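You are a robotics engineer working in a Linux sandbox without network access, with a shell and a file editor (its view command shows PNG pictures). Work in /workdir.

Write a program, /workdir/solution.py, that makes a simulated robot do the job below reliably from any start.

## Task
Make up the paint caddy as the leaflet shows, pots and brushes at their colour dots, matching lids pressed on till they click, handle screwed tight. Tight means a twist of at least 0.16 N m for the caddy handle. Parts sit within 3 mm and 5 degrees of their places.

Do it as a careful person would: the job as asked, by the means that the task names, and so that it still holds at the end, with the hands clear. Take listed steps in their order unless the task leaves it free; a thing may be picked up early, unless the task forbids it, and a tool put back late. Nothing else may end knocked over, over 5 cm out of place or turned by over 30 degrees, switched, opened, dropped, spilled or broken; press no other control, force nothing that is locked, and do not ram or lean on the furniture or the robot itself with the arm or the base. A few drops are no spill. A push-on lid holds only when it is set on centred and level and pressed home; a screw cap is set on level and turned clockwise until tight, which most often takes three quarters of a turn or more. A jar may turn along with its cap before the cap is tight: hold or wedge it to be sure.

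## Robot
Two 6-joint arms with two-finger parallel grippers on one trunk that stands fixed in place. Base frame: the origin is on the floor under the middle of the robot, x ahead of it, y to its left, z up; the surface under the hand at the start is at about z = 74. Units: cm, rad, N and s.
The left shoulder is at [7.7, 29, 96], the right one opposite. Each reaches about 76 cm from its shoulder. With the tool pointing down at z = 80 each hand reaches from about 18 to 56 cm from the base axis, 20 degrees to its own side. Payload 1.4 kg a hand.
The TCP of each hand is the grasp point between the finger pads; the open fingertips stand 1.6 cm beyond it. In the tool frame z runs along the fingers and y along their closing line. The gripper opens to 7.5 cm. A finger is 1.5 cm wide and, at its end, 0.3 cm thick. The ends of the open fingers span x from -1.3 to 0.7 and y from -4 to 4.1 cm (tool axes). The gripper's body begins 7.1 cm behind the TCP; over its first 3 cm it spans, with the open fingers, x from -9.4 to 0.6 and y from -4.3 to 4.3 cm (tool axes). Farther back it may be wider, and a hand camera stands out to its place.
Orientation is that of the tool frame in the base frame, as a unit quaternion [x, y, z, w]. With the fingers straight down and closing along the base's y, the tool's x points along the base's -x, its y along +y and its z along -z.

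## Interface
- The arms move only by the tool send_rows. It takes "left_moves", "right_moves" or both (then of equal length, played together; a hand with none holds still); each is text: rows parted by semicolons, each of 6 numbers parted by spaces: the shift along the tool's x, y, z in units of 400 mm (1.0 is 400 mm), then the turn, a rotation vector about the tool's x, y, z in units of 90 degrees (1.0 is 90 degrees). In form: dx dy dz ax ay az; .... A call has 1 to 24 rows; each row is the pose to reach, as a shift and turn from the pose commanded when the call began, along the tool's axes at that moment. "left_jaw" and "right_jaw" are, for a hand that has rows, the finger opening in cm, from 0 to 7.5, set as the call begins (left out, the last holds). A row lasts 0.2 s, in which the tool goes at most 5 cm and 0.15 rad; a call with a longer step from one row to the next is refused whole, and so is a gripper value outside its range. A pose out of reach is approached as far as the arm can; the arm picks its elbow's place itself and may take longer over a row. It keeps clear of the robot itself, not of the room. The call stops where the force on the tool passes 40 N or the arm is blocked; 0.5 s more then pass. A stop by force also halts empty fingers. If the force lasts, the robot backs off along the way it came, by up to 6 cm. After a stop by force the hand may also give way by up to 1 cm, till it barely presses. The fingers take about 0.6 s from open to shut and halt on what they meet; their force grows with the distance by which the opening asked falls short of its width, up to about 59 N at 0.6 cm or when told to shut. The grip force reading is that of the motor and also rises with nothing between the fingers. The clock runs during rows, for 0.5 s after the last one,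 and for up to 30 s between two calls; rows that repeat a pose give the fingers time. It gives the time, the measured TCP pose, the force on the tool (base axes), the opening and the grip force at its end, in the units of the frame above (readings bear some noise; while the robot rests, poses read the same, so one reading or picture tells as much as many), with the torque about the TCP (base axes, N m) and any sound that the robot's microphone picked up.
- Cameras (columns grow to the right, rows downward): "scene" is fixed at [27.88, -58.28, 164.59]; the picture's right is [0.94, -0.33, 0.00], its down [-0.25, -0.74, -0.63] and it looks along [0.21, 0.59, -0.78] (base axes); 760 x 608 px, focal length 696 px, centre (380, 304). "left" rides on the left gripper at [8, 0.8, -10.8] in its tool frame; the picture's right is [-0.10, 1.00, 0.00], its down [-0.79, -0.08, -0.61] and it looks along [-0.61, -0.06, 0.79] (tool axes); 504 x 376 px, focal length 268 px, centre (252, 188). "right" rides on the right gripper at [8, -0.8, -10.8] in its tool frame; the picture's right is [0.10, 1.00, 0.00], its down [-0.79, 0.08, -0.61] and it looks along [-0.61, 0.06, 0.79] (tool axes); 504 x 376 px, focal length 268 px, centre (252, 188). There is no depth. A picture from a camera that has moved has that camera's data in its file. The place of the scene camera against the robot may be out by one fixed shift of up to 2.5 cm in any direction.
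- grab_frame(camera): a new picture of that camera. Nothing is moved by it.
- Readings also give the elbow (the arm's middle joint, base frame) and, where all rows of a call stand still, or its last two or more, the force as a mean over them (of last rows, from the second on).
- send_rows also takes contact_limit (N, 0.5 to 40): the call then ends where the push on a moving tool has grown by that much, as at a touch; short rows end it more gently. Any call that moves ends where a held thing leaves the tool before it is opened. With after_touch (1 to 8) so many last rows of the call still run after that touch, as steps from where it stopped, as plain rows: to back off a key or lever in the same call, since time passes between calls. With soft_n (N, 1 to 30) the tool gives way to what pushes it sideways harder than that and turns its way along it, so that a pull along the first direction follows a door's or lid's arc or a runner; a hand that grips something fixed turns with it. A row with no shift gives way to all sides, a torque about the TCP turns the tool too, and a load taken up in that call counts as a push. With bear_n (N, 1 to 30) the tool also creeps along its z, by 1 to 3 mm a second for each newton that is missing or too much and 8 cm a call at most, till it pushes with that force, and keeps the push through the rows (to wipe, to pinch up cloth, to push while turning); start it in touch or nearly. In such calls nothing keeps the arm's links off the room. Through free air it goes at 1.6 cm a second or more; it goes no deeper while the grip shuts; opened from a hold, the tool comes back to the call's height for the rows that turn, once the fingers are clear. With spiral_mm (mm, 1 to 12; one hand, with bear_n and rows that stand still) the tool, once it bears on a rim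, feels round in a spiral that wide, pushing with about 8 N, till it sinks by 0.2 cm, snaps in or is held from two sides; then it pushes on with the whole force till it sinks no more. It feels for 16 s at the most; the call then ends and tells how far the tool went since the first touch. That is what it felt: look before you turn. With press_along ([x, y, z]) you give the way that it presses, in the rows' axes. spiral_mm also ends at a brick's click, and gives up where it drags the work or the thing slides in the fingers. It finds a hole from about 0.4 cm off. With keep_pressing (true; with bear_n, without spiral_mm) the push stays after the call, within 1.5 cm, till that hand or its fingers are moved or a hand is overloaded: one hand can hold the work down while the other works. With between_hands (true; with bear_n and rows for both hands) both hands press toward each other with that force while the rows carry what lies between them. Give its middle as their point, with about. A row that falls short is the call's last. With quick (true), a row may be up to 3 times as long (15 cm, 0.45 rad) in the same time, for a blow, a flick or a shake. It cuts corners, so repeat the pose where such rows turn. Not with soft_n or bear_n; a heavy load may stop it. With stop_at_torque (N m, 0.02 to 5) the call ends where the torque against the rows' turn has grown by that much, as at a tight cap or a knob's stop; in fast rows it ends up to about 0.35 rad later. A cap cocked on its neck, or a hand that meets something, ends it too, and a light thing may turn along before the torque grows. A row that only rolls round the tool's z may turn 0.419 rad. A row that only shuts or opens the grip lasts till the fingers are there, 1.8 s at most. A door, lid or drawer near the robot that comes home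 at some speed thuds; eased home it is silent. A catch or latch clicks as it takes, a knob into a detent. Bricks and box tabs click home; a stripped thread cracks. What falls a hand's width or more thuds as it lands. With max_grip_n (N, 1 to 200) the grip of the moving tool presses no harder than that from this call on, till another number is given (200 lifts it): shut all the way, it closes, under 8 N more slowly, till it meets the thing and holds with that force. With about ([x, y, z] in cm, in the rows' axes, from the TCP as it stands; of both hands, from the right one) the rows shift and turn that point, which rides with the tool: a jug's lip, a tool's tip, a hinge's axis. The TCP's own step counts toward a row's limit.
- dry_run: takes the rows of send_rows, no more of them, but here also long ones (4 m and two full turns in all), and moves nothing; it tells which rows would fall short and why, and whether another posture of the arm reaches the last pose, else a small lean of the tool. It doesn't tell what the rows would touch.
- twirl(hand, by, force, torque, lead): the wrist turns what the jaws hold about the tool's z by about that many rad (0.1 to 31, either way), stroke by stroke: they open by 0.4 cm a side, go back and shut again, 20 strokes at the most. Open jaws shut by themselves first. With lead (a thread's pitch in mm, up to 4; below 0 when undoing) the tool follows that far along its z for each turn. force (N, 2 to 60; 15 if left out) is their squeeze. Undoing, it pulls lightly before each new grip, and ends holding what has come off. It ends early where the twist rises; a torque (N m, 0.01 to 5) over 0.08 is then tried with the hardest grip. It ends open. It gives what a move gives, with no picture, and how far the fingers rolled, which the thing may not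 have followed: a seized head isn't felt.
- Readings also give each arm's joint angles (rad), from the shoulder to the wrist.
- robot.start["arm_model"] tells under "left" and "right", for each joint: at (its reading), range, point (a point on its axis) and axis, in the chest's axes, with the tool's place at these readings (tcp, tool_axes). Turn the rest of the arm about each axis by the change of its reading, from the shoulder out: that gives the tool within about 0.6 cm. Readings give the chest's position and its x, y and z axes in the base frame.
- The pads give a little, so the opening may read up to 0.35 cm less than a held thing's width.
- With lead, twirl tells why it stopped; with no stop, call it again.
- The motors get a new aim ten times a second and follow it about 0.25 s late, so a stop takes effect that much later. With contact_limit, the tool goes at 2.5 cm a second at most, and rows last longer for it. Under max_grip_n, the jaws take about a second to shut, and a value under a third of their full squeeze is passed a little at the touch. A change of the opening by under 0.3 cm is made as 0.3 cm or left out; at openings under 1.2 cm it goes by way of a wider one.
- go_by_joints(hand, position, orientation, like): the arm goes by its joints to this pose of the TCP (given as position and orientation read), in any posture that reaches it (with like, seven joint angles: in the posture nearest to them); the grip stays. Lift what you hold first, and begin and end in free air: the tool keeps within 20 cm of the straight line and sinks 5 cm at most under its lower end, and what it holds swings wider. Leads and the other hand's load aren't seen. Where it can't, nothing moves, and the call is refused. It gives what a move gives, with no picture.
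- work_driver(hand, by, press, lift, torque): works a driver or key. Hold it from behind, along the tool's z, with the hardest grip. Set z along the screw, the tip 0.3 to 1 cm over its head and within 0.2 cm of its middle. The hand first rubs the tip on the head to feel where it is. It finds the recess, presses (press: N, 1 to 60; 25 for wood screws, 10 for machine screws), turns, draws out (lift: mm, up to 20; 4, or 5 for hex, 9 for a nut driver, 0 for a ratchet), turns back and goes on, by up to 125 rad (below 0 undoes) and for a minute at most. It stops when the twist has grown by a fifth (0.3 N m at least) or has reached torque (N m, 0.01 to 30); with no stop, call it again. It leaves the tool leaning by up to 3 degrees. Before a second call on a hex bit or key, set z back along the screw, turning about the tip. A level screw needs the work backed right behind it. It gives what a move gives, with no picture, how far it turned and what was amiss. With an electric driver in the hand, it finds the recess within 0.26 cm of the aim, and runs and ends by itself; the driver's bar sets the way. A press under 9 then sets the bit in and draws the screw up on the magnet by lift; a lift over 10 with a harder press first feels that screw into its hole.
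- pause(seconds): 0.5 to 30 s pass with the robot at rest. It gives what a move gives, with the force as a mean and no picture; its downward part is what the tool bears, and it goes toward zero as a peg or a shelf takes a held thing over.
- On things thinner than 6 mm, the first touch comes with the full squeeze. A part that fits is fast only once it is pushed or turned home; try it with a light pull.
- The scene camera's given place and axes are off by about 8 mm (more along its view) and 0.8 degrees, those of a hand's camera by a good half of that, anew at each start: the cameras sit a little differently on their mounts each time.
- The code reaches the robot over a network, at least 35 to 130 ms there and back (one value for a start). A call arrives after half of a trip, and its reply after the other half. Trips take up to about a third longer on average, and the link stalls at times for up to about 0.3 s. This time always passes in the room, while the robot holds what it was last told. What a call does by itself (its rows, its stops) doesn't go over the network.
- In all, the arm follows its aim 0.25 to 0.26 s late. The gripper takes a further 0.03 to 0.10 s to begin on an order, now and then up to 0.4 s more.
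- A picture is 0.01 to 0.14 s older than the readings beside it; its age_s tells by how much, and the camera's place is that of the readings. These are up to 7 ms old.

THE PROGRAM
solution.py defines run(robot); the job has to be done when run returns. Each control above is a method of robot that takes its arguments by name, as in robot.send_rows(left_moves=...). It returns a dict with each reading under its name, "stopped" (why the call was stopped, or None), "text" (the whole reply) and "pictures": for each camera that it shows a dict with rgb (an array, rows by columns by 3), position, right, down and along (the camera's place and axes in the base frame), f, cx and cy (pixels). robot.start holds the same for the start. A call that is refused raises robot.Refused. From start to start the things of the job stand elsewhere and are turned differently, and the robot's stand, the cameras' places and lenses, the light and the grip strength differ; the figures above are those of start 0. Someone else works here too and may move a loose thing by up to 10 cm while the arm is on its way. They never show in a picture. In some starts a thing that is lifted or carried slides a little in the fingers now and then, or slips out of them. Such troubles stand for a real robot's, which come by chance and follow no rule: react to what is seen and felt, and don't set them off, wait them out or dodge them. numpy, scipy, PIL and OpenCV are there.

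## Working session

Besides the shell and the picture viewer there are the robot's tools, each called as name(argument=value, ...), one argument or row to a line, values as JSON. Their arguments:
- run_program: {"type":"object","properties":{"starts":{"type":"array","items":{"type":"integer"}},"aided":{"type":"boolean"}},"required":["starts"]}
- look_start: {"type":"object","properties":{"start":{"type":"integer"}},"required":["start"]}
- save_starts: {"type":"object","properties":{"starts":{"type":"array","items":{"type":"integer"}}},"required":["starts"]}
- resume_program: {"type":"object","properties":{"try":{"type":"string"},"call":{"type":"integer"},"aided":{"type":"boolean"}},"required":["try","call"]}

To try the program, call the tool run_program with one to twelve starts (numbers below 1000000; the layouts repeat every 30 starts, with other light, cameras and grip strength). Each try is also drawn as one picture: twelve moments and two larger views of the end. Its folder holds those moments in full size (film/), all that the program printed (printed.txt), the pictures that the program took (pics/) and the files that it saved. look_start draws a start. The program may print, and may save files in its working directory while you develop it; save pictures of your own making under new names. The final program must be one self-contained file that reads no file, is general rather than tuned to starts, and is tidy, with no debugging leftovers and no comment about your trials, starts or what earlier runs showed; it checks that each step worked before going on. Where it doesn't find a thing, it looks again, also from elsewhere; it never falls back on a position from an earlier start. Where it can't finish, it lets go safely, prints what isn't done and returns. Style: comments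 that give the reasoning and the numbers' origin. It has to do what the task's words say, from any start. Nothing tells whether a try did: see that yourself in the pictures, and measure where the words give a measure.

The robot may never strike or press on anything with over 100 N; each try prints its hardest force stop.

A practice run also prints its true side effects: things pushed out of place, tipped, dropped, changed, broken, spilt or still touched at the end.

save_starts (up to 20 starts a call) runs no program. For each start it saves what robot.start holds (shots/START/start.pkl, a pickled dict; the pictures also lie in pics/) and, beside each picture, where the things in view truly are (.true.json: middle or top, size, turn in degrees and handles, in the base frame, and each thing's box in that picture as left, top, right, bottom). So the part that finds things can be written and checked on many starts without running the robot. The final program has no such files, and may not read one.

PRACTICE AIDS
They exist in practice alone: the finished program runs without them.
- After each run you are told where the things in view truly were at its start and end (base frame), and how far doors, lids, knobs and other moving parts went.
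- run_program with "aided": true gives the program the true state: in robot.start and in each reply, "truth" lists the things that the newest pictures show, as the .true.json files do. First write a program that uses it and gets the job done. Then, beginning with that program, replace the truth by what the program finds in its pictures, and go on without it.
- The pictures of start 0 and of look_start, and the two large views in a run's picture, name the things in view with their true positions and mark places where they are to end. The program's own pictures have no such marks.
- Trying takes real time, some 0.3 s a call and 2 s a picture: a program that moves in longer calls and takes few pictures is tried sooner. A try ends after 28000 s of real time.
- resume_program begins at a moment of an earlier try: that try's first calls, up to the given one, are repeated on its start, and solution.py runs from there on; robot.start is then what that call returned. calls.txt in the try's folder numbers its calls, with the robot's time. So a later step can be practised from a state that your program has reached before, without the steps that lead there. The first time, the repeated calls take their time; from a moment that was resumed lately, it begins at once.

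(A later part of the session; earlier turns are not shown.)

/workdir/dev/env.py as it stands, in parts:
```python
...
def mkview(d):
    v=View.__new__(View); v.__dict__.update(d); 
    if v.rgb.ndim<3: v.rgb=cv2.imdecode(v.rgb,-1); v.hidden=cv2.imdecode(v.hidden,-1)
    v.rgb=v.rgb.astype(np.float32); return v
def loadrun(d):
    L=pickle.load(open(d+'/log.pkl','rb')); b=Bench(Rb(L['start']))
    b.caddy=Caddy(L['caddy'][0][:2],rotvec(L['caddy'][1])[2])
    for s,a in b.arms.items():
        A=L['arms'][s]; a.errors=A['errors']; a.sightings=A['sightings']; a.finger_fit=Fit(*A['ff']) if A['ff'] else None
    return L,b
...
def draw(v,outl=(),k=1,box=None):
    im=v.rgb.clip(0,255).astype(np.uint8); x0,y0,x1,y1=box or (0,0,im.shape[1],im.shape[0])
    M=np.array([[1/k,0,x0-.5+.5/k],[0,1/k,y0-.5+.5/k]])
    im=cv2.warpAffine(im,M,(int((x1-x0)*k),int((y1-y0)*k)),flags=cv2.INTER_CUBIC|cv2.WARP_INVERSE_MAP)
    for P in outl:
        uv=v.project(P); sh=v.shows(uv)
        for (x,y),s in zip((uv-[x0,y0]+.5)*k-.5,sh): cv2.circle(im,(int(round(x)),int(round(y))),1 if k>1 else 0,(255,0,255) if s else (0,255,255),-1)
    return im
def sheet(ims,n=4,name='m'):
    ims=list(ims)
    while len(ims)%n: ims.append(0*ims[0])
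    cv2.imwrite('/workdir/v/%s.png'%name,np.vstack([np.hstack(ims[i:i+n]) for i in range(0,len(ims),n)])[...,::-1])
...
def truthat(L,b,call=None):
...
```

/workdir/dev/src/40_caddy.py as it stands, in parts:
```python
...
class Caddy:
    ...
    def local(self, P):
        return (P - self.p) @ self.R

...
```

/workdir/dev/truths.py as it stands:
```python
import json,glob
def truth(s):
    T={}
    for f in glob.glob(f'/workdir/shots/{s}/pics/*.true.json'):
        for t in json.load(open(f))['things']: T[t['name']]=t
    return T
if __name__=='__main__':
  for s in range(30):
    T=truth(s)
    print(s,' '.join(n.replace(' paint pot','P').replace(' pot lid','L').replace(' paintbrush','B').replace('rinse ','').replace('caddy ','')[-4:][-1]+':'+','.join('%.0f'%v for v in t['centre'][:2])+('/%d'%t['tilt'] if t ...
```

run_program(
  starts=[150,151,152,155,156,157,158,159],
  aided=true,
)

```text
start 150: the program ran to its end; ended at 1793 s after 1044 calls; force stops 0; side effects: none; picture: runs/028_start150/film.png
truly, at the start (base frame, cm): white paint pot middle [50.2, 37.4, 77.0], turned -49.0 degrees; yellow paint pot middle [33.0, 27.7, 76.1], turned -119.0 degrees; red paint pot middle [46.6, 51.7, 77.0], turned 37.0 degrees; blue paint pot middle [55.9, 28.6, 77.0], turned -81.0 degrees; green paint pot middle [27.5, 39.2, 76.1], turned -1.0 degrees; black paint pot middle [53.5, 48.0, 77.0], turned 158.0 degrees; orange paintbrush middle [61.2, -16.0, 83.3], turned -90.0 degrees; purple paintbrush middle [61.2, -12.0, 83.3], turned -90.0 degrees; teal paintbrush middle [61.2, -20.0, 83.3], turned -90.0 degrees; rinse beaker middle [68.0, -13.8, 78.2], turned 75.0 degrees; white pot lid middle [42.9, -23.3, 75.2], turned -19.0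 degrees; yellow pot lid middle [54.2, -12.0, 75.4], turned -90.0 degrees; red pot lid middle [49.8, -34.0, 75.4], turned -170.0 degrees; blue pot lid middle [54.2, -28.0, 75.4], turned -90.0 degrees; green pot lid middle [33.1, -15.9, 74.5], turned -22.0 degrees; black pot lid middle [54.2, -20.0, 75.4], turned -90.0 degrees
truly, at the end (base frame, cm): white paint pot middle [59.1, 19.8, 78.4], turned -69.0 degrees; yellow paint pot middle [59.1, 13.5, 78.4], turned -144.0 degrees; red paint pot middle [62.4, 9.9, 80.1], turned 80.0 degrees; blue paint pot middle [50.7, 19.9, 78.4], turned -94.0 degrees; green paint pot middle [50.7, 13.4, 78.4], turned -85.0 degrees; black paint pot middle [50.6, 7.1, 78.4], turned 117.0 degrees; orange paintbrush middle [60.0, 2.4, 84.0], turned -60.0 degrees; purple paintbrush middle [60.0, -0.4, 84.0], turned -30.0 degrees; teal paintbrush middle [60.1, -3.2, 84.0], turned -21.0 degrees; rinse beaker middle [51.2, -0.6, 79.6], turned 126.0 degrees; white pot lid middle [59.1, 19.8, 80.5], turned 4.0 degrees; yellow pot lid middle [59.1, 13.5, 80.5], turned -80.0 degrees; red pot lid middle [49.8, -34.0, 75.4], turned -170.0 degrees; blue pot lid middle [50.7, 19.9, 80.5], turned -55.0 degrees; green pot lid middle [50.7, 13.4, 80.5], turned 13.0 degrees; black pot lid middle [50.6, 7.1, 80.5], turned -54.0 degrees

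start 151: the program ran to its end; ended at 2687 s after 1600 calls; force stops 0; side effects: none; picture: runs/028_start151/film.png
truly, at the start (base frame, cm): white paint pot middle [53.1, 41.7, 77.0], turned 168.0 degrees; yellow paint pot middle [46.3, 28.1, 77.0], turned 164.0 degrees; red paint pot middle [45.6, 47.7, 77.0], turned -40.0 degrees; blue paint pot middle [55.1, 31.6, 77.0], turned 44.0 degrees; green paint pot middle [31.3, 25.7, 76.1], turned 99.0 degrees; black paint pot middle [53.0, 52.0, 77.0], turned 146.0 degrees; orange paintbrush middle [61.2, -16.0, 83.3], turned -90.0 degrees; purple paintbrush middle [61.2, -12.0, 83.3], turned -90.0 degrees; teal paintbrush middle [61.2, -20.0, 83.3], turned -90.0 degrees; rinse beaker middle [71.2, -28.3, 78.2], turned 152.0 degrees; white pot lid middle [31.9, -11.4, 74.5], turned -32.0 degrees; yellow pot lid middle [54.2, -12.0, 75.4], turned -90.0 degrees; red pot lid middle [44.4, -34.5, 75.2], turned 100.0 degrees; blue pot lid middle [48.3, -26.9, 75.4], turned 100.0 degrees; green pot lid middle [37.7, 1.4, 74.5], turned -97.0 degrees; black pot lid middle [55.3, -21.4, 75.4], turned 164.0 degrees
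truly, at the end (base frame, cm): white paint pot middle [59.0, 19.8, 78.4], turned 136.0 degrees; yellow paint pot middle [59.0, 13.3, 78.4], turned 152.0 degrees; red paint pot middle [59.0, 7.1, 78.4], turned -80.0 degrees; blue paint pot middle [50.7, 19.8, 78.4], turned 34.0 degrees; green paint pot middle [50.6, 13.4, 78.4], turned 108.0 degrees; black paint pot middle [50.6, 7.1, 78.4], turned 93.0 degrees; orange paintbrush middle [60.1, 2.4, 84.0], turned -48.0 degrees; purple paintbrush middle [60.0, -0.4, 84.0], turned -44.0 degrees; teal paintbrush middle [60.0, -3.2, 84.0], turned -22.0 degrees; rinse beaker middle [51.1, -0.5, 79.6], turned -172.0 degrees; white pot lid middle [59.0, 19.8, 80.5], turned 0.0 degrees; yellow pot lid middle [59.0, 13.3, 80.5], turned -48.0 degrees; red pot lid middle [59.0, 7.1, 80.5], turned -125.0 degrees; blue pot lid middle [39.0, 23.7, 74.5], turned 38.0 degrees; green pot lid middle [50.6, 13.4, 80.5], turned -69.0 degrees; black pot lid middle [50.6, 7.1, 80.5], turned -169.0 degrees

start 152: the program ran to its end; ended at 1900 s after 1062 calls; force stops 0; side effects: none; picture: runs/028_start152/film.png
truly, at the start (base frame, cm): white paint pot middle [52.6, 32.8, 77.0], turned -62.0 degrees; yellow paint pot middle [39.7, 26.3, 75.8], turned 86.0 degrees; red paint pot middle [37.3, 43.0, 76.1], turned -47.0 degrees; blue paint pot middle [52.8, 22.4, 77.0], turned 42.0 degrees; green paint pot middle [31.0, 30.5, 76.1], turned 64.0 degrees; black paint pot middle [54.5, 44.1, 77.0], turned 163.0 degrees; orange paintbrush middle [61.2, -21.0, 83.3], turned -90.0 degrees; purple paintbrush middle [61.2, -17.0, 83.3], turned -90.0 degrees; teal paintbrush middle [61.2, -25.0, 83.3],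 turned -90.0 degrees; rinse beaker middle [68.7, -35.7, 78.2], turned 119.0 degrees; white pot lid middle [28.6, -16.1, 74.5], turned 142.0 degrees; yellow pot lid middle [53.7, -19.2, 75.4], turned 153.0 degrees; red pot lid middle [40.8, -31.0, 74.5], turned 74.0 degrees; blue pot lid middle [54.3, -35.9, 75.4], turned 93.0 degrees; green pot lid middle [39.4, -18.4, 74.5], turned 41.0 degrees; black pot lid middle [48.3, -26.9, 75.4], turned -144.0 degrees
truly, at the end (base frame, cm): white paint pot middle [58.9, 14.7, 78.4], turned -58.0 degrees; yellow paint pot middle [58.9, 8.4, 78.4], turned -165.0 degrees; red paint pot middle [59.0, 2.1, 78.4], turned -101.0 degrees; blue paint pot middle [50.5, 14.8, 78.4], turned 36.0 degrees; green paint pot middle [50.6, 8.3, 78.4], turned 68.0 degrees; black paint pot middle [50.6, 2.0, 78.4], turned 114.0 degrees; orange paintbrush middle [60.0, -2.6, 84.0], turned -123.0 degrees; purple paintbrush middle [60.0, -5.5, 84.0], turned -4.0 degrees; teal paintbrush middle [60.0, -8.2, 84.0], turned -14.0 degrees; rinse beaker middle [51.2, -5.7, 79.6], turned 151.0 degrees; white pot lid middle [58.9, 14.7, 80.5], turned -168.0 degrees; yellow pot lid middle [58.9, 8.4, 80.5], turned 155.0 degrees; red pot lid middle [59.0, 2.1, 80.5], turned 105.0 degrees; blue pot lid middle [50.5, 14.8, 80.5], turned 152.0 degrees; green pot lid middle [50.6, 8.3, 80.5], turned 64.0 degrees; black pot lid middle [50.6, 2.0, 80.5], turned -114.0 degrees

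start 155: the program ran to its end; ended at 1947 s after 1147 calls; force stops 0; side effects: none; picture: runs/028_start155/film.png
truly, at the start (base frame, cm): white paint pot middle [54.5, 30.5, 77.0], turned -17.0 degrees; yellow paint pot middle [46.7, 25.0, 77.0], turned -90.0 degrees; red paint pot middle [46.0, 52.3, 75.8], turned -2.0 degrees; blue paint pot middle [52.5, 23.5, 77.0], turned 139.0 degrees; green paint pot middle [45.5, 38.4, 77.0], turned -134.0 degrees; black paint pot middle [55.0, 43.7, 77.0], turned 92.0 degrees; orange paintbrush middle [61.2, -21.0, 83.3], turned -90.0 degrees; purple paintbrush middle [61.2, -17.0, 83.3], turned -90.0 degrees; teal paintbrush middle [61.2, -25.0, 83.3], turned -90.0 degrees; rinse beaker middle [66.3, -26.9, 78.2], turned -10.0 degrees; white pot lid middle [46.6, -21.5, 75.4], turned -75.0 degrees; yellow pot lid middle [48.9, -15.1, 75.4], turned 154.0 degrees; red pot lid middle [35.0, -24.5, 74.5], turned -87.0 degrees; blue pot lid middle [50.6, -33.2, 75.4], turned -17.0 degrees; green pot lid middle [37.0, -5.5, 74.5], turned -105.0 degrees; black pot lid middle [54.2, -25.0, 75.4], turned -90.0 degrees
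truly, at the end (base frame, cm): white paint pot middle [58.9, 14.7, 78.4], turned -43.0 degrees; red paint pot middle [59.0, 1.9, 78.4], turned 34.0 degrees; blue paint pot middle [50.6, 14.9, 78.4], turned 126.0 degrees; green paint pot middle [50.5, 8.4, 78.4], turned -167.0 degrees; black paint pot middle [50.6, 2.1, 78.4], turned 48.0 degrees; orange paintbrush middle [60.0, -2.6, 84.0], turned -63.0 degrees; purple paintbrush middle [60.0, -5.4, 84.0], turned -18.0 degrees; teal paintbrush middle [67.5, -22.9, 77.2], turned -115.0 degrees; rinse beaker middle [51.3, -5.5, 79.6], turned -39.0 degrees; white pot lid middle [58.9, 14.7, 80.5], turned -30.0 degrees; yellow pot lid middle [59.0, 8.5, 80.5], turned 180.0 degrees; red pot lid middle [59.0, 1.9, 80.5], turned -60.0 degrees; blue pot lid middle [50.6, 14.9, 80.5], turned 35.0 degrees; green pot lid middle [50.5, 8.4, 80.5], turned -87.0 degrees; black pot lid middle [50.6, 2.1, 80.5], turned -59.0 degrees; caddy handle middle [55.3, 7.0, 81.2], turned 29.0 degrees

start 156: the program ran to its end; ended at 2821 s after 1778 calls; force stops 0; side effects: none; picture: runs/028_start156/film.png
truly, at the start (base frame, cm): white paint pot middle [54.7, 38.0, 77.0], turned -90.0 degrees; yellow paint pot middle [45.4, 30.9, 77.0], turned 8.0 degrees; red paint pot middle [36.2, 43.1, 76.1], turned 65.0 degrees; blue paint pot middle [55.2, 27.8, 77.0], turned -63.0 degrees; green paint pot middle [49.0, 38.3, 77.0], turned -178.0 degrees; black paint pot middle [52.0, 51.6, 77.0], turned 138.0 degrees; orange paintbrush middle [61.2, -16.0, 83.3], turned -90.0 degrees; purple paintbrush middle [61.2, -12.0, 83.3], turned -90.0 degrees; teal paintbrush middle [61.2, -20.0, 83.3], turned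 -90.0 degrees; rinse beaker middle [68.3, -28.6, 78.2], turned 147.0 degrees; white pot lid middle [32.3, -10.2, 74.5], turned 121.0 degrees; yellow pot lid middle [55.2, -9.1, 75.4], turned 21.0 degrees; green pot lid middle [46.7, -12.0, 75.4], turned -90.0 degrees; black pot lid middle [55.5, -18.8, 75.4], turned 19.0 degrees; caddy handle middle [69.3, 36.0, 76.2], turned -119.0 degrees
truly, at the end (base frame, cm): white paint pot middle [59.1, 19.8, 78.4], turned -100.0 degrees; yellow paint pot middle [59.0, 13.4, 78.4], turned -28.0 degrees; red paint pot middle [59.0, 7.0, 78.4], turned -5.0 degrees; blue paint pot middle [50.6, 19.8, 78.4], turned -67.0 degrees; green paint pot middle [50.6, 13.5, 78.4], turned 157.0 degrees; black paint pot middle [50.6, 7.1, 78.4], turned 75.0 degrees; orange paintbrush middle [60.0, 2.5, 84.0], turned -54.0 degrees; purple paintbrush middle [60.1, -0.3, 84.0], turned -23.0 degrees; teal paintbrush middle [60.1, -3.0, 84.0], turned -15.0 degrees; rinse beaker middle [51.3, -0.5, 79.6], turned 175.0 degrees; white pot lid middle [59.1, 19.8, 80.5], turned 154.0 degrees; yellow pot lid middle [50.8, 34.6, 75.4], turned -36.0 degrees; red pot lid middle [59.0, 7.0, 80.5], turned 140.0 degrees; blue pot lid middle [57.4, 29.1, 75.4], turned -109.0 degrees; green pot lid middle [50.6, 13.5, 80.5], turned -64.0 degrees; black pot lid middle [50.6, 7.1, 80.5], turned 50.0 degrees

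start 157: the program ran to its end; ended at 1862 s after 1104 calls; force stops 0; side effects: none; picture: runs/028_start157/film.png
truly, at the start (base frame, cm): white paint pot middle [52.9, 45.3, 77.0], turned -124.0 degrees; yellow paint pot middle [41.9, 31.8, 76.5], turned -73.0 degrees; red paint pot middle [32.6, 46.1, 76.1], turned -52.0 degrees; blue paint pot middle [54.7, 35.0, 77.0], turned -90.0 degrees; green paint pot middle [32.8, 38.8, 76.1], turned -95.0 degrees; black paint pot middle [52.4, 56.8, 77.0], turned 86.0 degrees; orange paintbrush middle [61.2, -11.0, 83.3], turned -90.0 degrees; purple paintbrush middle [61.2, -7.0, 83.3], turned -90.0 degrees; teal paintbrush middle [61.2, -15.0, 83.3], turned -90.0 degrees; rinse beaker middle [68.7, -21.0, 78.2], turned -30.0 degrees; white pot lid middle [33.7, -14.8, 74.5], turned -113.0 degrees; yellow pot lid middle [54.8, -5.6, 75.4], turned -125.0 degrees; red pot lid middle [45.2, -26.9, 75.4], turned 110.0 degrees; blue pot lid middle [53.3, -25.3, 75.4], turned -93.0 degrees; green pot lid middle [39.2, 8.5, 74.5], turned 99.0 degrees; black pot lid middle [52.8, -18.4, 75.4], turned 65.0 degrees
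truly, at the end (base frame, cm): white paint pot middle [58.9, 24.8, 78.4], turned -141.0 degrees; yellow paint pot middle [58.9, 18.5, 78.4], turned -101.0 degrees; red paint pot middle [58.7, 12.0, 78.4], turned -114.0 degrees; blue paint pot middle [50.5, 24.8, 78.4], turned -154.0 degrees; green paint pot middle [50.5, 18.4, 78.4], turned -135.0 degrees; black paint pot middle [50.5, 12.2, 78.4], turned 7.0 degrees; orange paintbrush middle [59.9, 7.5, 84.0], turned -49.0 degrees; purple paintbrush middle [59.9, 4.7, 84.0], turned -46.0 degrees; teal paintbrush middle [59.9, 1.9, 84.0], turned -50.0 degrees; rinse beaker middle [51.0, 4.5, 79.6], turned -14.0 degrees; white pot lid middle [58.9, 24.8, 80.5], turned -62.0 degrees; yellow pot lid middle [58.9, 18.5, 80.5], turned -118.0 degrees; red pot lid middle [58.7, 12.0, 80.5], turned 145.0 degrees; blue pot lid middle [50.5, 24.8, 80.5], turned -24.0 degrees; green pot lid middle [50.5, 18.4, 80.5], turned 118.0 degrees; black pot lid middle [50.5, 12.2, 80.5], turned 94.0 degrees

start 158: the program ran to its end; ended at 3100 s after 1896 calls; force stops 0; side effects: none; picture: runs/028_start158/film.png
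truly, at the start (base frame, cm): white paint pot middle [52.2, 38.7, 77.0], turned 24.0 degrees; yellow paint pot middle [38.3, 28.6, 76.1], turned 147.0 degrees; red paint pot middle [33.6, 49.2, 76.1], turned 145.0 degrees; blue paint pot middle [51.7, 30.3, 77.0], turned -122.0 degrees; green paint pot middle [39.1, 41.4, 75.8], turned 84.0 degrees; black paint pot middle [48.7, 48.7, 77.0], turned 79.0 degrees; orange paintbrush middle [61.2, -16.0, 83.3], turned -90.0 degrees; purple paintbrush middle [61.2, -12.0, 83.3], turned -90.0 degrees; teal paintbrush middle [61.2, -20.0, 83.3], turned -90.0 degrees; rinse beaker middle [69.3, -26.3, 78.2], turned -84.0 degrees; white pot lid middle [32.0, -9.4, 74.5], turned -41.0 degrees; yellow pot lid middle [54.2, -12.0, 75.4], turned -90.0 degrees; red pot lid middle [35.6, -25.2, 74.5], turned 98.0 degrees; blue pot lid middle [54.2, -28.0, 75.4], turned -90.0 degrees; green pot lid middle [46.7, -12.0, 75.4], turned -90.0 degrees; black pot lid middle [54.2, -20.0, 75.4], turned -90.0 degrees
truly, at the end (base frame, cm):

start 159: the program ran to its end; ended at 1768 s after 1047 calls; force stops 0; side effects: none; picture: runs/028_start159/film.png
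truly, at the start (base frame, cm): white paint pot middle [54.7, 38.0, 77.0], turned -90.0 degrees; red paint pot middle [49.2, 51.6, 77.0], turned -21.0 degrees; blue paint pot middle [54.7, 30.0, 77.0], turned -90.0 degrees; green paint pot middle [31.0, 41.2, 76.1], turned 83.0 degrees; black paint pot middle [54.7, 46.0, 77.0], turned -90.0 degrees; orange paintbrush middle [61.2, -16.0, 83.3], turned -90.0 degrees; purple paintbrush middle [61.2, -12.0, 83.3], turned -90.0 degrees; teal paintbrush middle [61.2, -20.0, 83.3], turned -90.0 degrees; rinse beaker middle [69.9, -19.2, 78.2], turned -52.0 degrees; white pot lid middle [43.1, -22.9, 75.3], turned -61.0 degrees; yellow pot lid middle [51.9, -10.9, 75.4], turned 163.0 degrees; red pot lid middle [28.7, -27.8, 74.5], turned 30.0 degrees; blue pot lid middle [54.2, -28.0, 75.4], turned -90.0 degrees; green pot lid middle [27.7, 4.2, 74.5], turned -48.0 degrees; black pot lid middle [49.7, -17.8, 75.4], turned 15.0 degrees; caddy handle middle [65.4, 38.7, 76.2], turned -70.0 degrees
truly, at the end (base frame, cm): white paint pot middle [59.0, 19.7, 78.4], turned -107.0 degrees; yellow paint pot middle [58.9, 13.3, 78.4], turned 141.0 degrees; red paint pot middle [59.0, 6.9, 78.4], turned -57.0 degrees; blue paint pot middle [50.6, 19.8, 78.4], turned -106.0 degrees; green paint pot middle [50.6, 13.3, 78.4], turned 34.0 degrees; black paint pot middle [50.6, 7.1, 78.4], turned -145.0 degrees; orange paintbrush middle [60.0, 2.4, 84.0], turned -72.0 degrees; purple paintbrush middle [60.0, -0.4, 84.0], turned -34.0 degrees; teal paintbrush middle [60.0, -3.2, 84.0], turned -40.0 degrees; rinse beaker middle [51.1, -0.7, 79.6], turned -60.0 degrees; white pot lid middle [59.0, 19.7, 80.5], turned -22.0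 degrees; yellow pot lid middle [58.9, 13.3, 80.5], turned -153.0 degrees; red pot lid middle [59.0, 6.9, 80.5], turned 66.0 degrees; blue pot lid middle [50.6, 19.8, 80.5], turned -43.0 degrees; green pot lid middle [50.6, 13.3, 80.5], turned -6.0 degrees; black pot lid middle [50.6, 7.1, 80.5], turned 44.0 degrees
```

```bash
cd /workdir/dev; cat sumy.py; python sumy.py '028*' 2500
```

```text
import sys,glob,re
for d in sorted(glob.glob('/workdir/runs/'+sys.argv[1])):
    print('#',d.split('/')[-1]); mark=''; prev=None; n=0; out=[]
    for l in open(d+'/out.txt'):
        m=re.findall(r'\[v\d+ c\d+\]',l)
        if m: mark=m[-1]
        s=re.sub(r'\s*\[v\d+ c\d+\]','',l).rstrip()
        if s.startswith('==') and 'True' in s: out.append('.'); continue
        if not s or s.startswith('dots') or ' plan ' in s: continue
        if s[0]!=' ' or 'caddy shift' in s and float(s.split()[2])>.8 or 'rival' in s or ('review' in s and float(s.split()[-1])<.25) or 'tight' in s or s.startswith('  File'):
            if s==prev: out.append('"'); continue
            prev=s; out.append('\n '+mark+' '+re.sub(r'\s+',' ',s)[:130]+' ')
    print(''.join(out)[:int(sys.argv[2]) if len(sys.argv)>2 else 2500])
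# 028_start150

 [v25 c86] INJECT drop red pot [ 3.12 -2.39 6.65] 
 [v26 c93] the red pot is no longer in the fingers 
 [v28 c103] search red pot 
 [v46 c158] the red pot is not to be seen 
 [v48 c167] search red pot 
 [v66 c222] the red pot is not to be seen 
 [v66 c222] == red pot False clock 388 .....
 [v88 c376] INJECT drop white lid [ -5.32 -28.62 5.94] 
 [v89 c383] the white lid is no longer in the fingers 
 [v91 c393] search white lid .........
 [v167 c839]  tight 1450.0 [ 0.03 -0.01 0.06 0. 0.03 0.01 0.01 0.02 0.02 0.32 0.43 0.57] 0.09 .
 [v172 c1028] == red pot False clock 1754 
 [v176 c1043] Not in place: red pot, red lid 
# 028_start151
......
 [v49 c247] INJECT drop white lid [1.41 1.66 6.07] 
 [v50 c254] the white lid is no longer in the fingers 
 [v52 c264] search white lid 
 [v64 c304] the white lid does not go over the neck of its pot ...
 [v77 c401] INJECT drop blue lid [-2.93 0.74 5.89] 
 [v78 c408] the blue lid is no longer in the fingers 
 [v80 c420] search blue lid 
 [v85 c441] the blue lid does not go over the neck of its pot """
 [v92 c495] there is no place to set the blue lid down """"
 [v97 c515] == blue lid False clock 854 
 [v97 c515] there is no place to set the blue lid down """"""
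 [v104 c543] == green lid False clock 887 
 [v104 c543] there is no place to set the blue lid down """"""
 [v111 c571] == black lid False clock 921 
 [v111 c571] there is no place to set the blue lid down """"""
 [v118 c599] == grey beaker False clock 955 
 [v118 c599] there is no place to set the blue lid down """"""
 [v125 c627] == orange brush False clock 988 
 [v125 c627] there is no place to set the blue lid down """"""
 [v132 c655] == purple brush False clock 1022 
 [v132 c655] there is no place to set the blue lid down """"""
 [v139 c683] == teal brush False clock 1056 
 [v139 c683] there is no place to set the blue lid down """"""
 [v146 c711] == brown handle False clock 1089 
 [v146 c711] there is no place to set the blue lid down ""
 [v154 c741] the blue lid did not click """
 [v163 c815] search blue lid 
 [v168 c834] the blue lid did not click 
 [v170 c850] the blue lid does not go over the neck of its pot """"
 [v183 c941] the blue lid did not click 
 [v184 c954] == blue lid False clock 1477 ..
 [v195 c1031] INJECT drop grey beaker [ -4.23 -14.18 9. ] 
 [v196 c1039] the grey beaker is no longer in the fingers 
 [v198 c1049] search grey beaker 
 [v216 c1104] the grey beaker is not to be seen 
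 [v218 c1113] search grey beaker ...
 [v260 c1309] INJECT drop teal brush [ 5.89 -18.27 10.7 ] .
 [v279 c1431]  tight 1455.0 [0.04 0. 0.04 0. 0.04 0.01 0.01 0.05 0.3 0.28 0.25 0.44] 0.08 .
 [v284 c1599] Not in place: blue lid 
# 028_start152
.
 [v31 c126]  rival 0.92 0.80 [ 0.01 -0.01 0.05] [-0.5 0.87 0.01] .
 [v40 c184] INJECT drop white pot [ 0.73 18.2 6.65] 
 [v41 c191] the white pot is no longer in the fingers 
 [v43 c201] search white pot .
 [v55 c263] search black pot ..........
 [v99 c553] INJECT drop orange brush [ 1.58 -19.44 16.57] 
 [v100 c560] the orange brush is no longer in the fingers 
 [v102 c570] search orange brush 
 [v104 c576] there is no way to take the orange brush 
 [v104 c576] search orange brush 
 [v106 c584] there is no way to take the orange brush 
 [v106 c584] search orange brush 
 [v108 c592] there is no way to take the orange brush 
 [v108 c592] search orange brush 
 [v110 c600] there is no way to take the orange brush 
 [v110 c600] search orange brush 
 [v112 c608] there is no way to take the orange brush 
 [v112 c608] search orange brush 
 [v114 c616] there is no way to take the orange brush 
 [v114 c616] search orange brush 
 [v120 c646] the way is out of reach ...
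 [v142 c799] INJECT drop brown handle [ 0.33 23.09 1.56] 
 [v143 c806] the brown handle is no longer in the fingers 
 [v143 c806] search brown handle 
 [v152 c851]  tight 1475.0 [0.06 0.01 0.03 0.04 0.04 0.03 0.03 0.06 0.03 0.28 0.43 0.38] 0.08 .
 [v157 c1061] The caddy is made up. 
# 028_start155
............
 [v76 c453] INJECT drop teal brush [ 5.31 -33.38 12.45] 
 [v77 c460] the teal brush is no longer in the fingers 
 [v77 c460] search teal brush 
 [v95 c520] the teal brush is not to be seen 
 [v97 c535] INJECT drop grey beaker [ 7.98 -35.12 8.01] 
 [v98 c542] the grey beaker is no longer in the fingers 
 [v100 c552] search grey beaker 
 [v118 c607] the grey beaker is not to be seen 
 [v120 c616] search grey beaker "...
 [v164 c802] search teal brush "
 [v200 c917] the teal brush is not to be seen 
 [v200 c917] search teal brush 
 [v217 c973] the teal brush is not to be seen 
 [v217 c973] == teal brush False clock 1637 
 [v219 c986] INJECT drop brown handle [-2.27 -0.74 8.87] 
 [v220 c993] the brown handle is no longer in the fingers 
 [v220 c993] search brown handle 
 [v238 c1055] the brown handle is not to be seen 
 [v238 c1055] search brown handle 
 [v256 c1114] the brown handle is not to be seen 
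 [v256 c1114] == brown handle False clock 1877 
 [v260 c1129] == teal brush False clock 1904 
 [v260 c1129] == brown handle False clock 1904 
 [v264 c1145] Not in place: teal brush, brown handle 
# 028_start156

 [v25 c86] INJECT drop red pot [-18.54 29.57 2.74] 
 [v26 c92] the red pot is no longer in the fingers 
 [v28 c102] search red pot .
 [v43 c164] INJECT drop yellow pot [-9.59 17.62 3.45] 
 [v44 c170] the yellow pot is no longer in the fingers 
 [v46 c180] search yellow pot 
 [v56 c210] the left arm was stopped: stopped in row 7 (left hand): the held thing left the tool; the commanded pose is now the measured one 
 [v56 c210] search yellow pot ......
 [v84 c401] INJECT drop yellow lid [ 3.32 -0.33 8.23] 
 [v85 c408] the yellow lid is no longer in the fingers 
 [v87 c421] search yellow lid 
 [v90 c430] there is no way to take the yellow lid 
 [v90 c430] search yellow lid 
 [v99 c459] there is no way to take the yellow lid 
 [v99 c459] search yellow lid 
 [v104 c480] there is no place to set the yellow lid down """""
 [v110 c503] == yellow lid False clock 845 
 [v110 c503] there is no place to set the yellow lid down """"""
 [v117 c531] == red lid False clock 879 
 [v117 c531] there is no place to set the yellow lid down """"""
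 [v124 c559] == blue lid False clock 913 
 [v124 c559] there is no place to set the yellow lid down """"""
 [v131 c587] == green lid False clock 946 
 [v131 c587] there is no place to set the yellow lid down """"""
 [v138 c615] == black lid False clock 980 
 [v138 c615] there is no place to set the yellow lid down """"""
 [v145 c643] == grey beaker False clock 1013 
 [v145 c643] there is no place to set the yellow lid down """"""
 [v152 c671] == orange brush False clock 1047 
 [v152 c671] there is no place to set the yellow lid down """"""
 [v159 c699] == purple brush False clock 1080 
 [v159 c699] there is no place to set the yellow lid down """"""
 [v166 c727] == teal brush False clock 1114 
 [v166 c727] there is no place to set the yellow lid down """"""
 [v173 c755] == brown handle False clock 1148 
 [v173 c755] there is no place to set the yellow lid down ""
 [v182 c795] search yellow lid 
 [v194 c837] the yellow lid does not go over the neck of its pot "
 [v198 c866] the yellow lid did not click 
 [v200 c884] the way is out of reach 
 [v205 c913] the yellow lid does not go over the neck of its pot """""
 [v219 c1015] == yellow lid False clock 1548 .
 [v226 c1066] INJECT drop blue lid [-2.59 -1.18 6.28] 
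 [v227 c1073] the blue lid is no longer in the fingers 
 [v229 c1085] search blue lid 
 [v234 c1106] the blue lid does not go over the neck of its pot """
 [v245 c1185] the blue lid did not click 
 [v247 c1201] the blue lid does 
# 028_start157
...
 [v38 c171] INJECT drop black pot [ 1.03 28.16 5.93] 
 [v39 c178] the black pot is no longer in the fingers 
 [v41 c188] search black pot ..
 [v60 c280] INJECT drop blue pot [-2.19 10.31 4.39] 
 [v61 c287] the blue pot is no longer in the fingers 
 [v63 c297] search blue pot ....
 [v86 c448] INJECT drop blue lid [ -4.38 -40.72 3.09] 
 [v87 c455] the blue lid is no longer in the fingers 
 [v87 c455] search blue lid ......
 [v129 c705] INJECT drop teal brush [ 6.14 -18.93 10.81] 
 [v142 c789] the way is out of reach 
 [v143 c795] there is no place to set the teal brush down ".
 [v166 c936]  tight 1460.0 [ 0. 0.02 -0.01 0.04 0.02 0.04 0.06 0.22 0.15 0.25 0.26 0.48] 0.09 .
 [v171 c1103] The caddy is made up. 
# 028_start158
....
 [v43 c203]  rival 0.88 0.76 [0.02 0.01 0.07] [-1. 0.01 0.03] 
 [v47 c227]  rival 0.71 0.70 [ 0.03 -0.06 0.21] [-0.01 1. -0.03] 
 [v48 c231]  rival 0.55 0.52 [-0.01 0.03 0.11] [ 0.01 -1. 0.01] .
 [v57 c277] the blue pot did not go into its well ...
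 [v70 c367] INJECT drop red lid [ 1.43 -14.32 4.23] 
 [v71 c374] the red lid is no longer in the fingers 
 [v73 c384] search red lid ..
 [v85 c460] INJECT drop green lid [ -6.04 -18.71 3.52] 
 [v86 c467] the green lid is no longer in the fingers 
 [v88 c477] search green lid 
 [v98 c508]  review black lid 0.04 
 [v98 c508] search black lid 
 [v103 c530] the green lid does not go over the neck of its pot """"""""
 [v127 c709] the green lid did not click 
 [v128 c722] == green lid False clock 1200 
 [v131 c746] INJECT drop black lid [ -2.55 -19.18 4.18] 
 [v132 c753] the black lid is no longer in the fingers 
 [v137 c775] search black lid 
 [v142 c799] the black lid did not click 
 [v144 c814] the black lid does not go over the neck of its pot """""""
 [v165 c973] == black lid False clock 1597 
 [v168 c997] INJECT drop grey beaker [ 12.93 -39.73 8.54] 
 [v169 c1004] the grey beaker is no longer in the fingers 
 [v171 c1014] search grey beaker ....
 [v212 c1232]  tight 1445.0 [ 0.09 0.02 0.04 -0.01 0.03 0.02 0.01 0.14 0.2 0.27 0.3 0.62] 0.09 .
 [v220 c1435] the green lid does not go over the neck of its pot """""""""""
 [v249 c1643] == green lid False clock 2715 
 [v253 c1670] the black lid does not go over the neck of its pot """"""""""
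 [v280 c1872] == black lid False clock 3048 
 [v285 c1895] Not in place: black lid, green lid 
# 028_start159
........
 [v60 c319] INJECT drop red lid [-18.48 -36.83 0.79] 
 [v61 c326] the red lid is no longer in the fingers 
 [v63 c336] search red lid .
 [v87 c433] INJECT drop blue lid [ -0.27 -41.29 0.77] 
 [v88 c439] the blue lid is no longer in the fingers 
 [v90 c451] search blue lid .
 [v114 c547] INJECT drop green lid [-19.22 -8.17 1.65] 
 [v115 c554] the green lid is no longer in the fingers 
 [v117 c564] search green lid ......
 [v154 c795] INJECT drop brown handle [ 0.05 -0.99 13.13] 
 [v154 c795] the left arm was stopped: out of reach 
 [v158 c814] the brown handle is not seen where it should be ""
 [v177 c899] search brown handle 
 [v195 c956] the brown handle is not to be seen 
 [v195 c956] search brown handle 
 [v213 c1014] the brown handle is not to be seen 
 [v213 c1014] == brown handle False clock 1696 
 [v217 c1029] == brown handle False clock 1723 
 [v221 c1045] Not in place: brown handle 
```

```bash
cd /workdir/dev; cat show.py; python show.py 028_start150 "(27,28,29,30)" 2 raw; cp /workdir/v/m.png /workdir/v/a.png; python show.py 028_start158 "(94,95,96,97,98,99,100,101,102)" 3 raw; grep -n -A40 "INJECT drop green lid" /workdir/runs/028_start158/out.txt | cut -c1-200 | head -50
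```

```text
from env import *
L,b,V=kept(sys.argv[1]); ims=[]
for i in eval(sys.argv[2]):
    v=V[i]; O=[b.things[k].shape.outline(v,p,R)[0] for k,(p,R,lost,pl) in v.things.items() if p is not None and (p-v.p)@v.R[:,2]>6] if len(sys.argv)<5 else []
    im=draw(v,O); cv2.putText(im,str(i),(5,20),0,.7,(255,255,0),2); ims.append(im)
sheet(ims,int(sys.argv[3]) if len(sys.argv)>3 else 3)
178:INJECT drop green lid [ -6.04 -18.71   3.52]
179-  [v86 c467]the green lid is no longer in the fingers
180-  [v87 c474]  [v88 c477]  in place? green lid 64 130 0.23 [-0.14  0.01  0.15] [-0.02  0.07  1.  ]
181-    TRUE [ -2.  -22.5  -3. ] tilt 180 yaw 83.0 [74.9, 76.0]
182-search green lid
183-  [v89 c480]  [v90 c483]  [v91 c486]  [v92 c489]  [v93 c492]  [v94 c495]  [v95 c498]  [v96 c501]  [v97 c504]  found green lid 0.69 [ -6.18 -22.42  -3.07] [ 0.   -0.01  1.  ]
184-green lid plan 4.8 right 0.03 45 30 1 None
185-  [v98 c508]  review black lid 0.04
186-  confirm 0.84 [0.12 0.09 0.06] [-0.06  0.04  6.  ]
187-search black lid
188-  [v99 c511]  [v100 c514]  found black lid 0.91 [ -8.33 -38.08  -2.89] [0. 0. 1.]
189-green lid plan 4.7 right 0.03 45 30 1 None
190-  [v101 c517]  confirm 0.80 [ 0.05  0.02 -0.02] [-0.21  0.17 -1.28]
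191-  at [ 0.19 -0.03  0.14] gap 3.8 28.9
192-  [v102 c527]  held 63 69 [ 0.06  0.02 -0.41] [ 0.6  2.  -0.7]
193-  [v103 c530]  held 60 68 [ 0.11 -0.03 -0.19] [ 0.3  0.1 -0.3]
194-  over [-0.31 -0.02  1.39] [-0.6 -8.1 -0.4]
195-    [-0.45  0.04  0.49] [-0.4 -7.7 -0.2]
196-    [0.1  0.07 0.58] [-0.3 -8.2 -0.1]
197-    [0.44 0.1  0.69] [-0.4 -1.7  0.2]
198-  in [0.44 0.1  0.69] [-0.4 -1.7  0.2]
199-the green lid does not go over the neck of its pot
200-  [v104 c541]  held 62 68 [-0.06  0.01  0.1 ] [-0.  -0.   0.1]
201-  [v105 c544]  held 62 69 [ 0.    0.   -0.01] [-0.   0.1  0.1]
202-  over [-0.21  0.26  1.38] [ 0.4 -7.9  0.1]
203-    [-0.5   0.2   0.46] [ 0.4 -7.2  0.1]
204-    [-0.04  0.27  0.52] [ 0.4 -8.1  0.1]
205-    [0.45 0.2  0.62] [-0.1 -1.8  0.1]
206-  in [0.45 0.2  0.62] [-0.1 -1.8  0.1]
207-the green lid does not go over the neck of its pot
208-  [v106 c556]  held 62 67 [-0.01 -0.    0.02] [-0.2  1.1  0.3]
209-  [v107 c559]  held 62 67 [-0.07  0.    0.11] [ 0.1 -0.2 -0.1]
210-  over [-0.35 -0.32  1.19] [-0.5 -7.9 -0.5]
211-    [-0.48 -0.25  0.38] [-0.5 -7.4 -0.5]
212-    [-0.04 -0.33  0.46] [-0.4 -8.2 -0.6]
213-    [ 0.41 -0.22  0.61] [-0.5 -2.  -0.2]
214-  in [ 0.41 -0.22  0.61] [-0.5 -2.  -0.2]
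215-the green lid does not go over the neck of its pot
216-  [v108 c571]  held 61 67 [-0.02 -0.01  0.05] [0.  0.1 0. ]
217-  [v109 c574]  held 63 67 [ 0.02 -0.   -0.03] [ 0.   0.2 -0.1]
218-  over [-0.37 -0.02  1.07] [ 0.3 -7.7  0.4]
```

View /workdir/v/a.png

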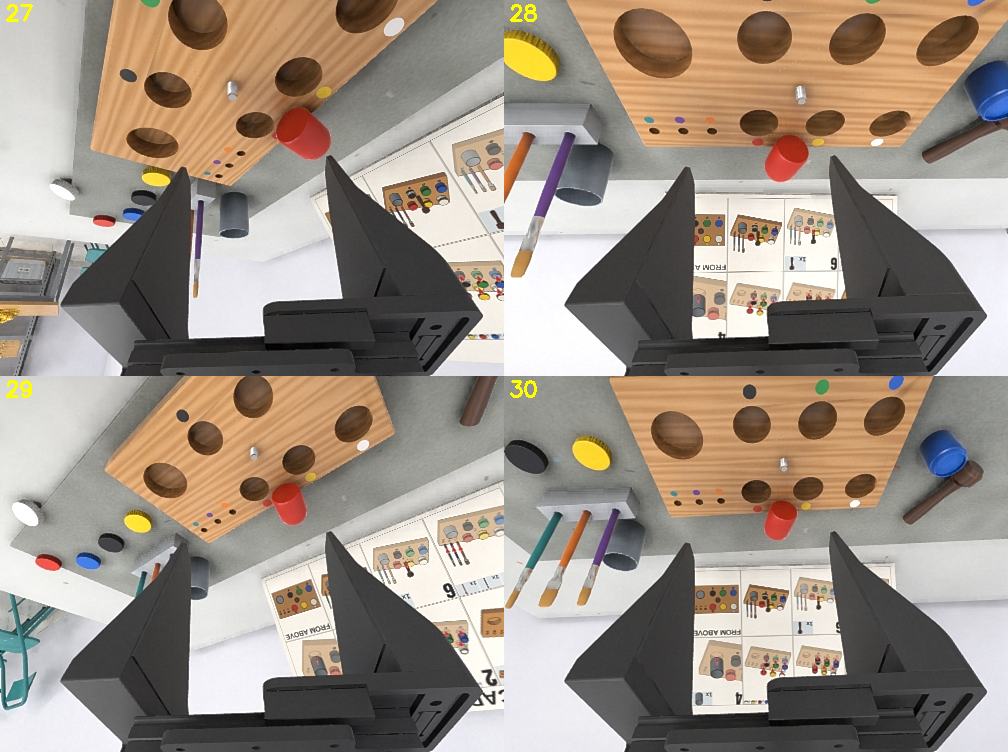

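View /workdir/v/m.png

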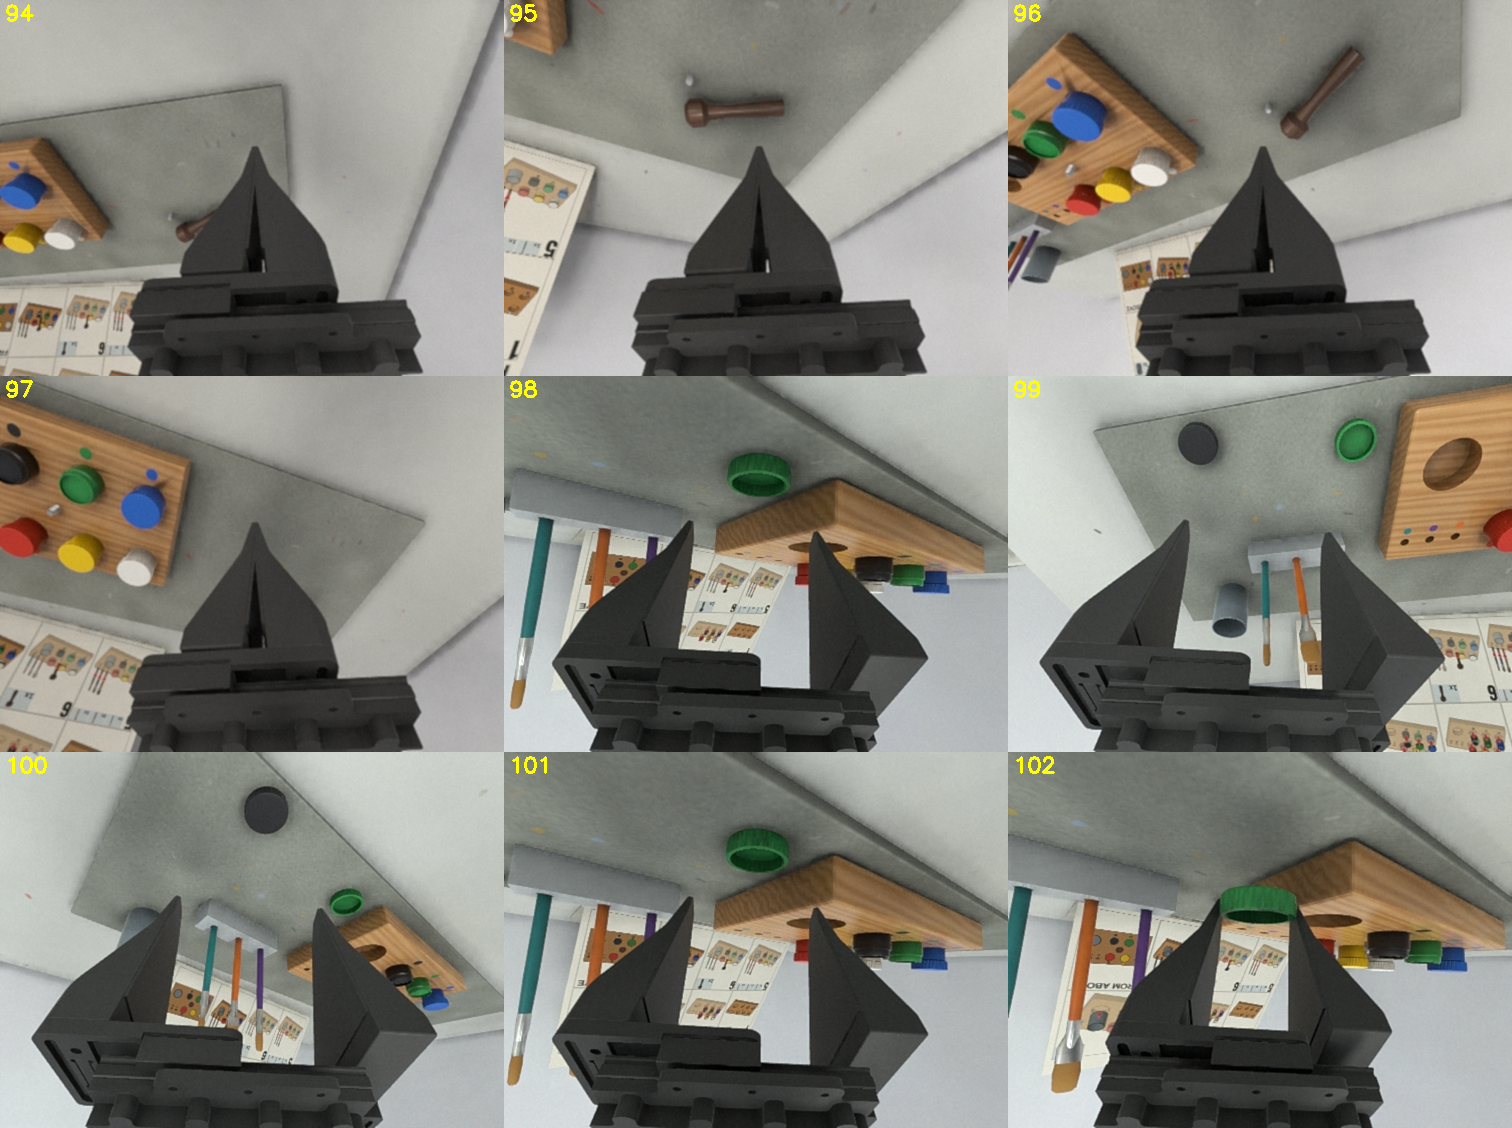

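```bash
cd /workdir/dev; cat > lastT.py <<'E'
from env import *
def tr(L,b,key,call):
    T=truthat(L,b,call); t=T[key]; return t
if __name__=='__main__':
  for run,key,vs in (('028_start150',('pot','red'),[30]),('028_start151',('lid','blue'),[82]),('028_start151',('beaker','grey'),[200,220]),('028_start152',('brush','orange'),[104]),('028_start155',('brush','teal'),[80,170]),('028_start155',('beaker','grey'),[102,122]),('028_start155',('handle','brown'),[222]),('028_start156',('lid','yellow'),[89,101]),('028_start156',('lid','blue'),[231]),('028_start158',('lid','black'),[139]),('028_start159',('handle','brown'),[156,180]),('028_start157',('brush','teal'),[130,142])):
    L,b=loadrun('/workdir/runs/'+run)
    for i in vs:
        t=tr(L,b,key,L['views'][i][1]['call']); print(run,key,i,b.caddy.local(t['p']),t['tilt'],t['yaw'],t['foot_top_z'])
  print(t)
E
python lastT.py; python - <<'E'
from env import *
ims=[]
for run,vs in (('028_start155',[78,79,221,222]),('028_start159',[156,178]),('028_start152',[103,104]),('028_start151',[199,200]),('028_start156',[88,89])):
    L,b=loadrun('/workdir/runs/'+run)
    for i in vs:
        im=draw(mkview(L['views'][i][1])); cv2.putText(im,run[-3:]+' %d'%i,(5,20),0,.7,(255,255,0),2); ims.append(im)
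sheet(ims,3)
E
```

```text
028_start150 ('pot', 'red') 30 [ 7.7 -3.5  1.7] 91 81.0 [77.9, 82.2]
028_start151 ('lid', 'blue') 82 [0.9 2.5 0.4] 180 89.0 [78.3, 79.4]
028_start151 ('beaker', 'grey') 200 [ -3.1 -14.    1.5] 62 -155.0 [75.7, 84.0]
028_start151 ('beaker', 'grey') 220 [ -3.1 -14.    1.5] 62 -155.0 [75.7, 84.0]
028_start152 ('brush', 'orange') 104 [ 10.5 -18.5  -3. ] 90 -76.0 [74.8, 75.9]
028_start155 ('brush', 'teal') 80 [ 12.8 -31.3  -1.2] 103 -115.0 [74.7, 79.8]
028_start155 ('brush', 'teal') 170 [ 12.8 -31.3  -1.2] 103 -115.0 [74.7, 79.8]
028_start155 ('beaker', 'grey') 102 [  7.8 -35.2   2.8] 0 -13.0 [77.9, 84.5]
028_start155 ('beaker', 'grey') 122 [  7.8 -35.2   2.8] 0 -13.0 [77.9, 84.5]Traceback (most recent call last):
  File "/workdir/dev/lastT.py", line 8, in <module>
    t=tr(L,b,key,L['views'][i][1]['call']); print(run,key,i,b.caddy.local(t['p']),t['tilt'],t['yaw'],t['foot_top_z'])
  File "/workdir/dev/lastT.py", line 3, in tr
    T=truthat(L,b,call); t=T[key]; return t
                           ~^^^^^
KeyError: ('handle', 'brown')
```

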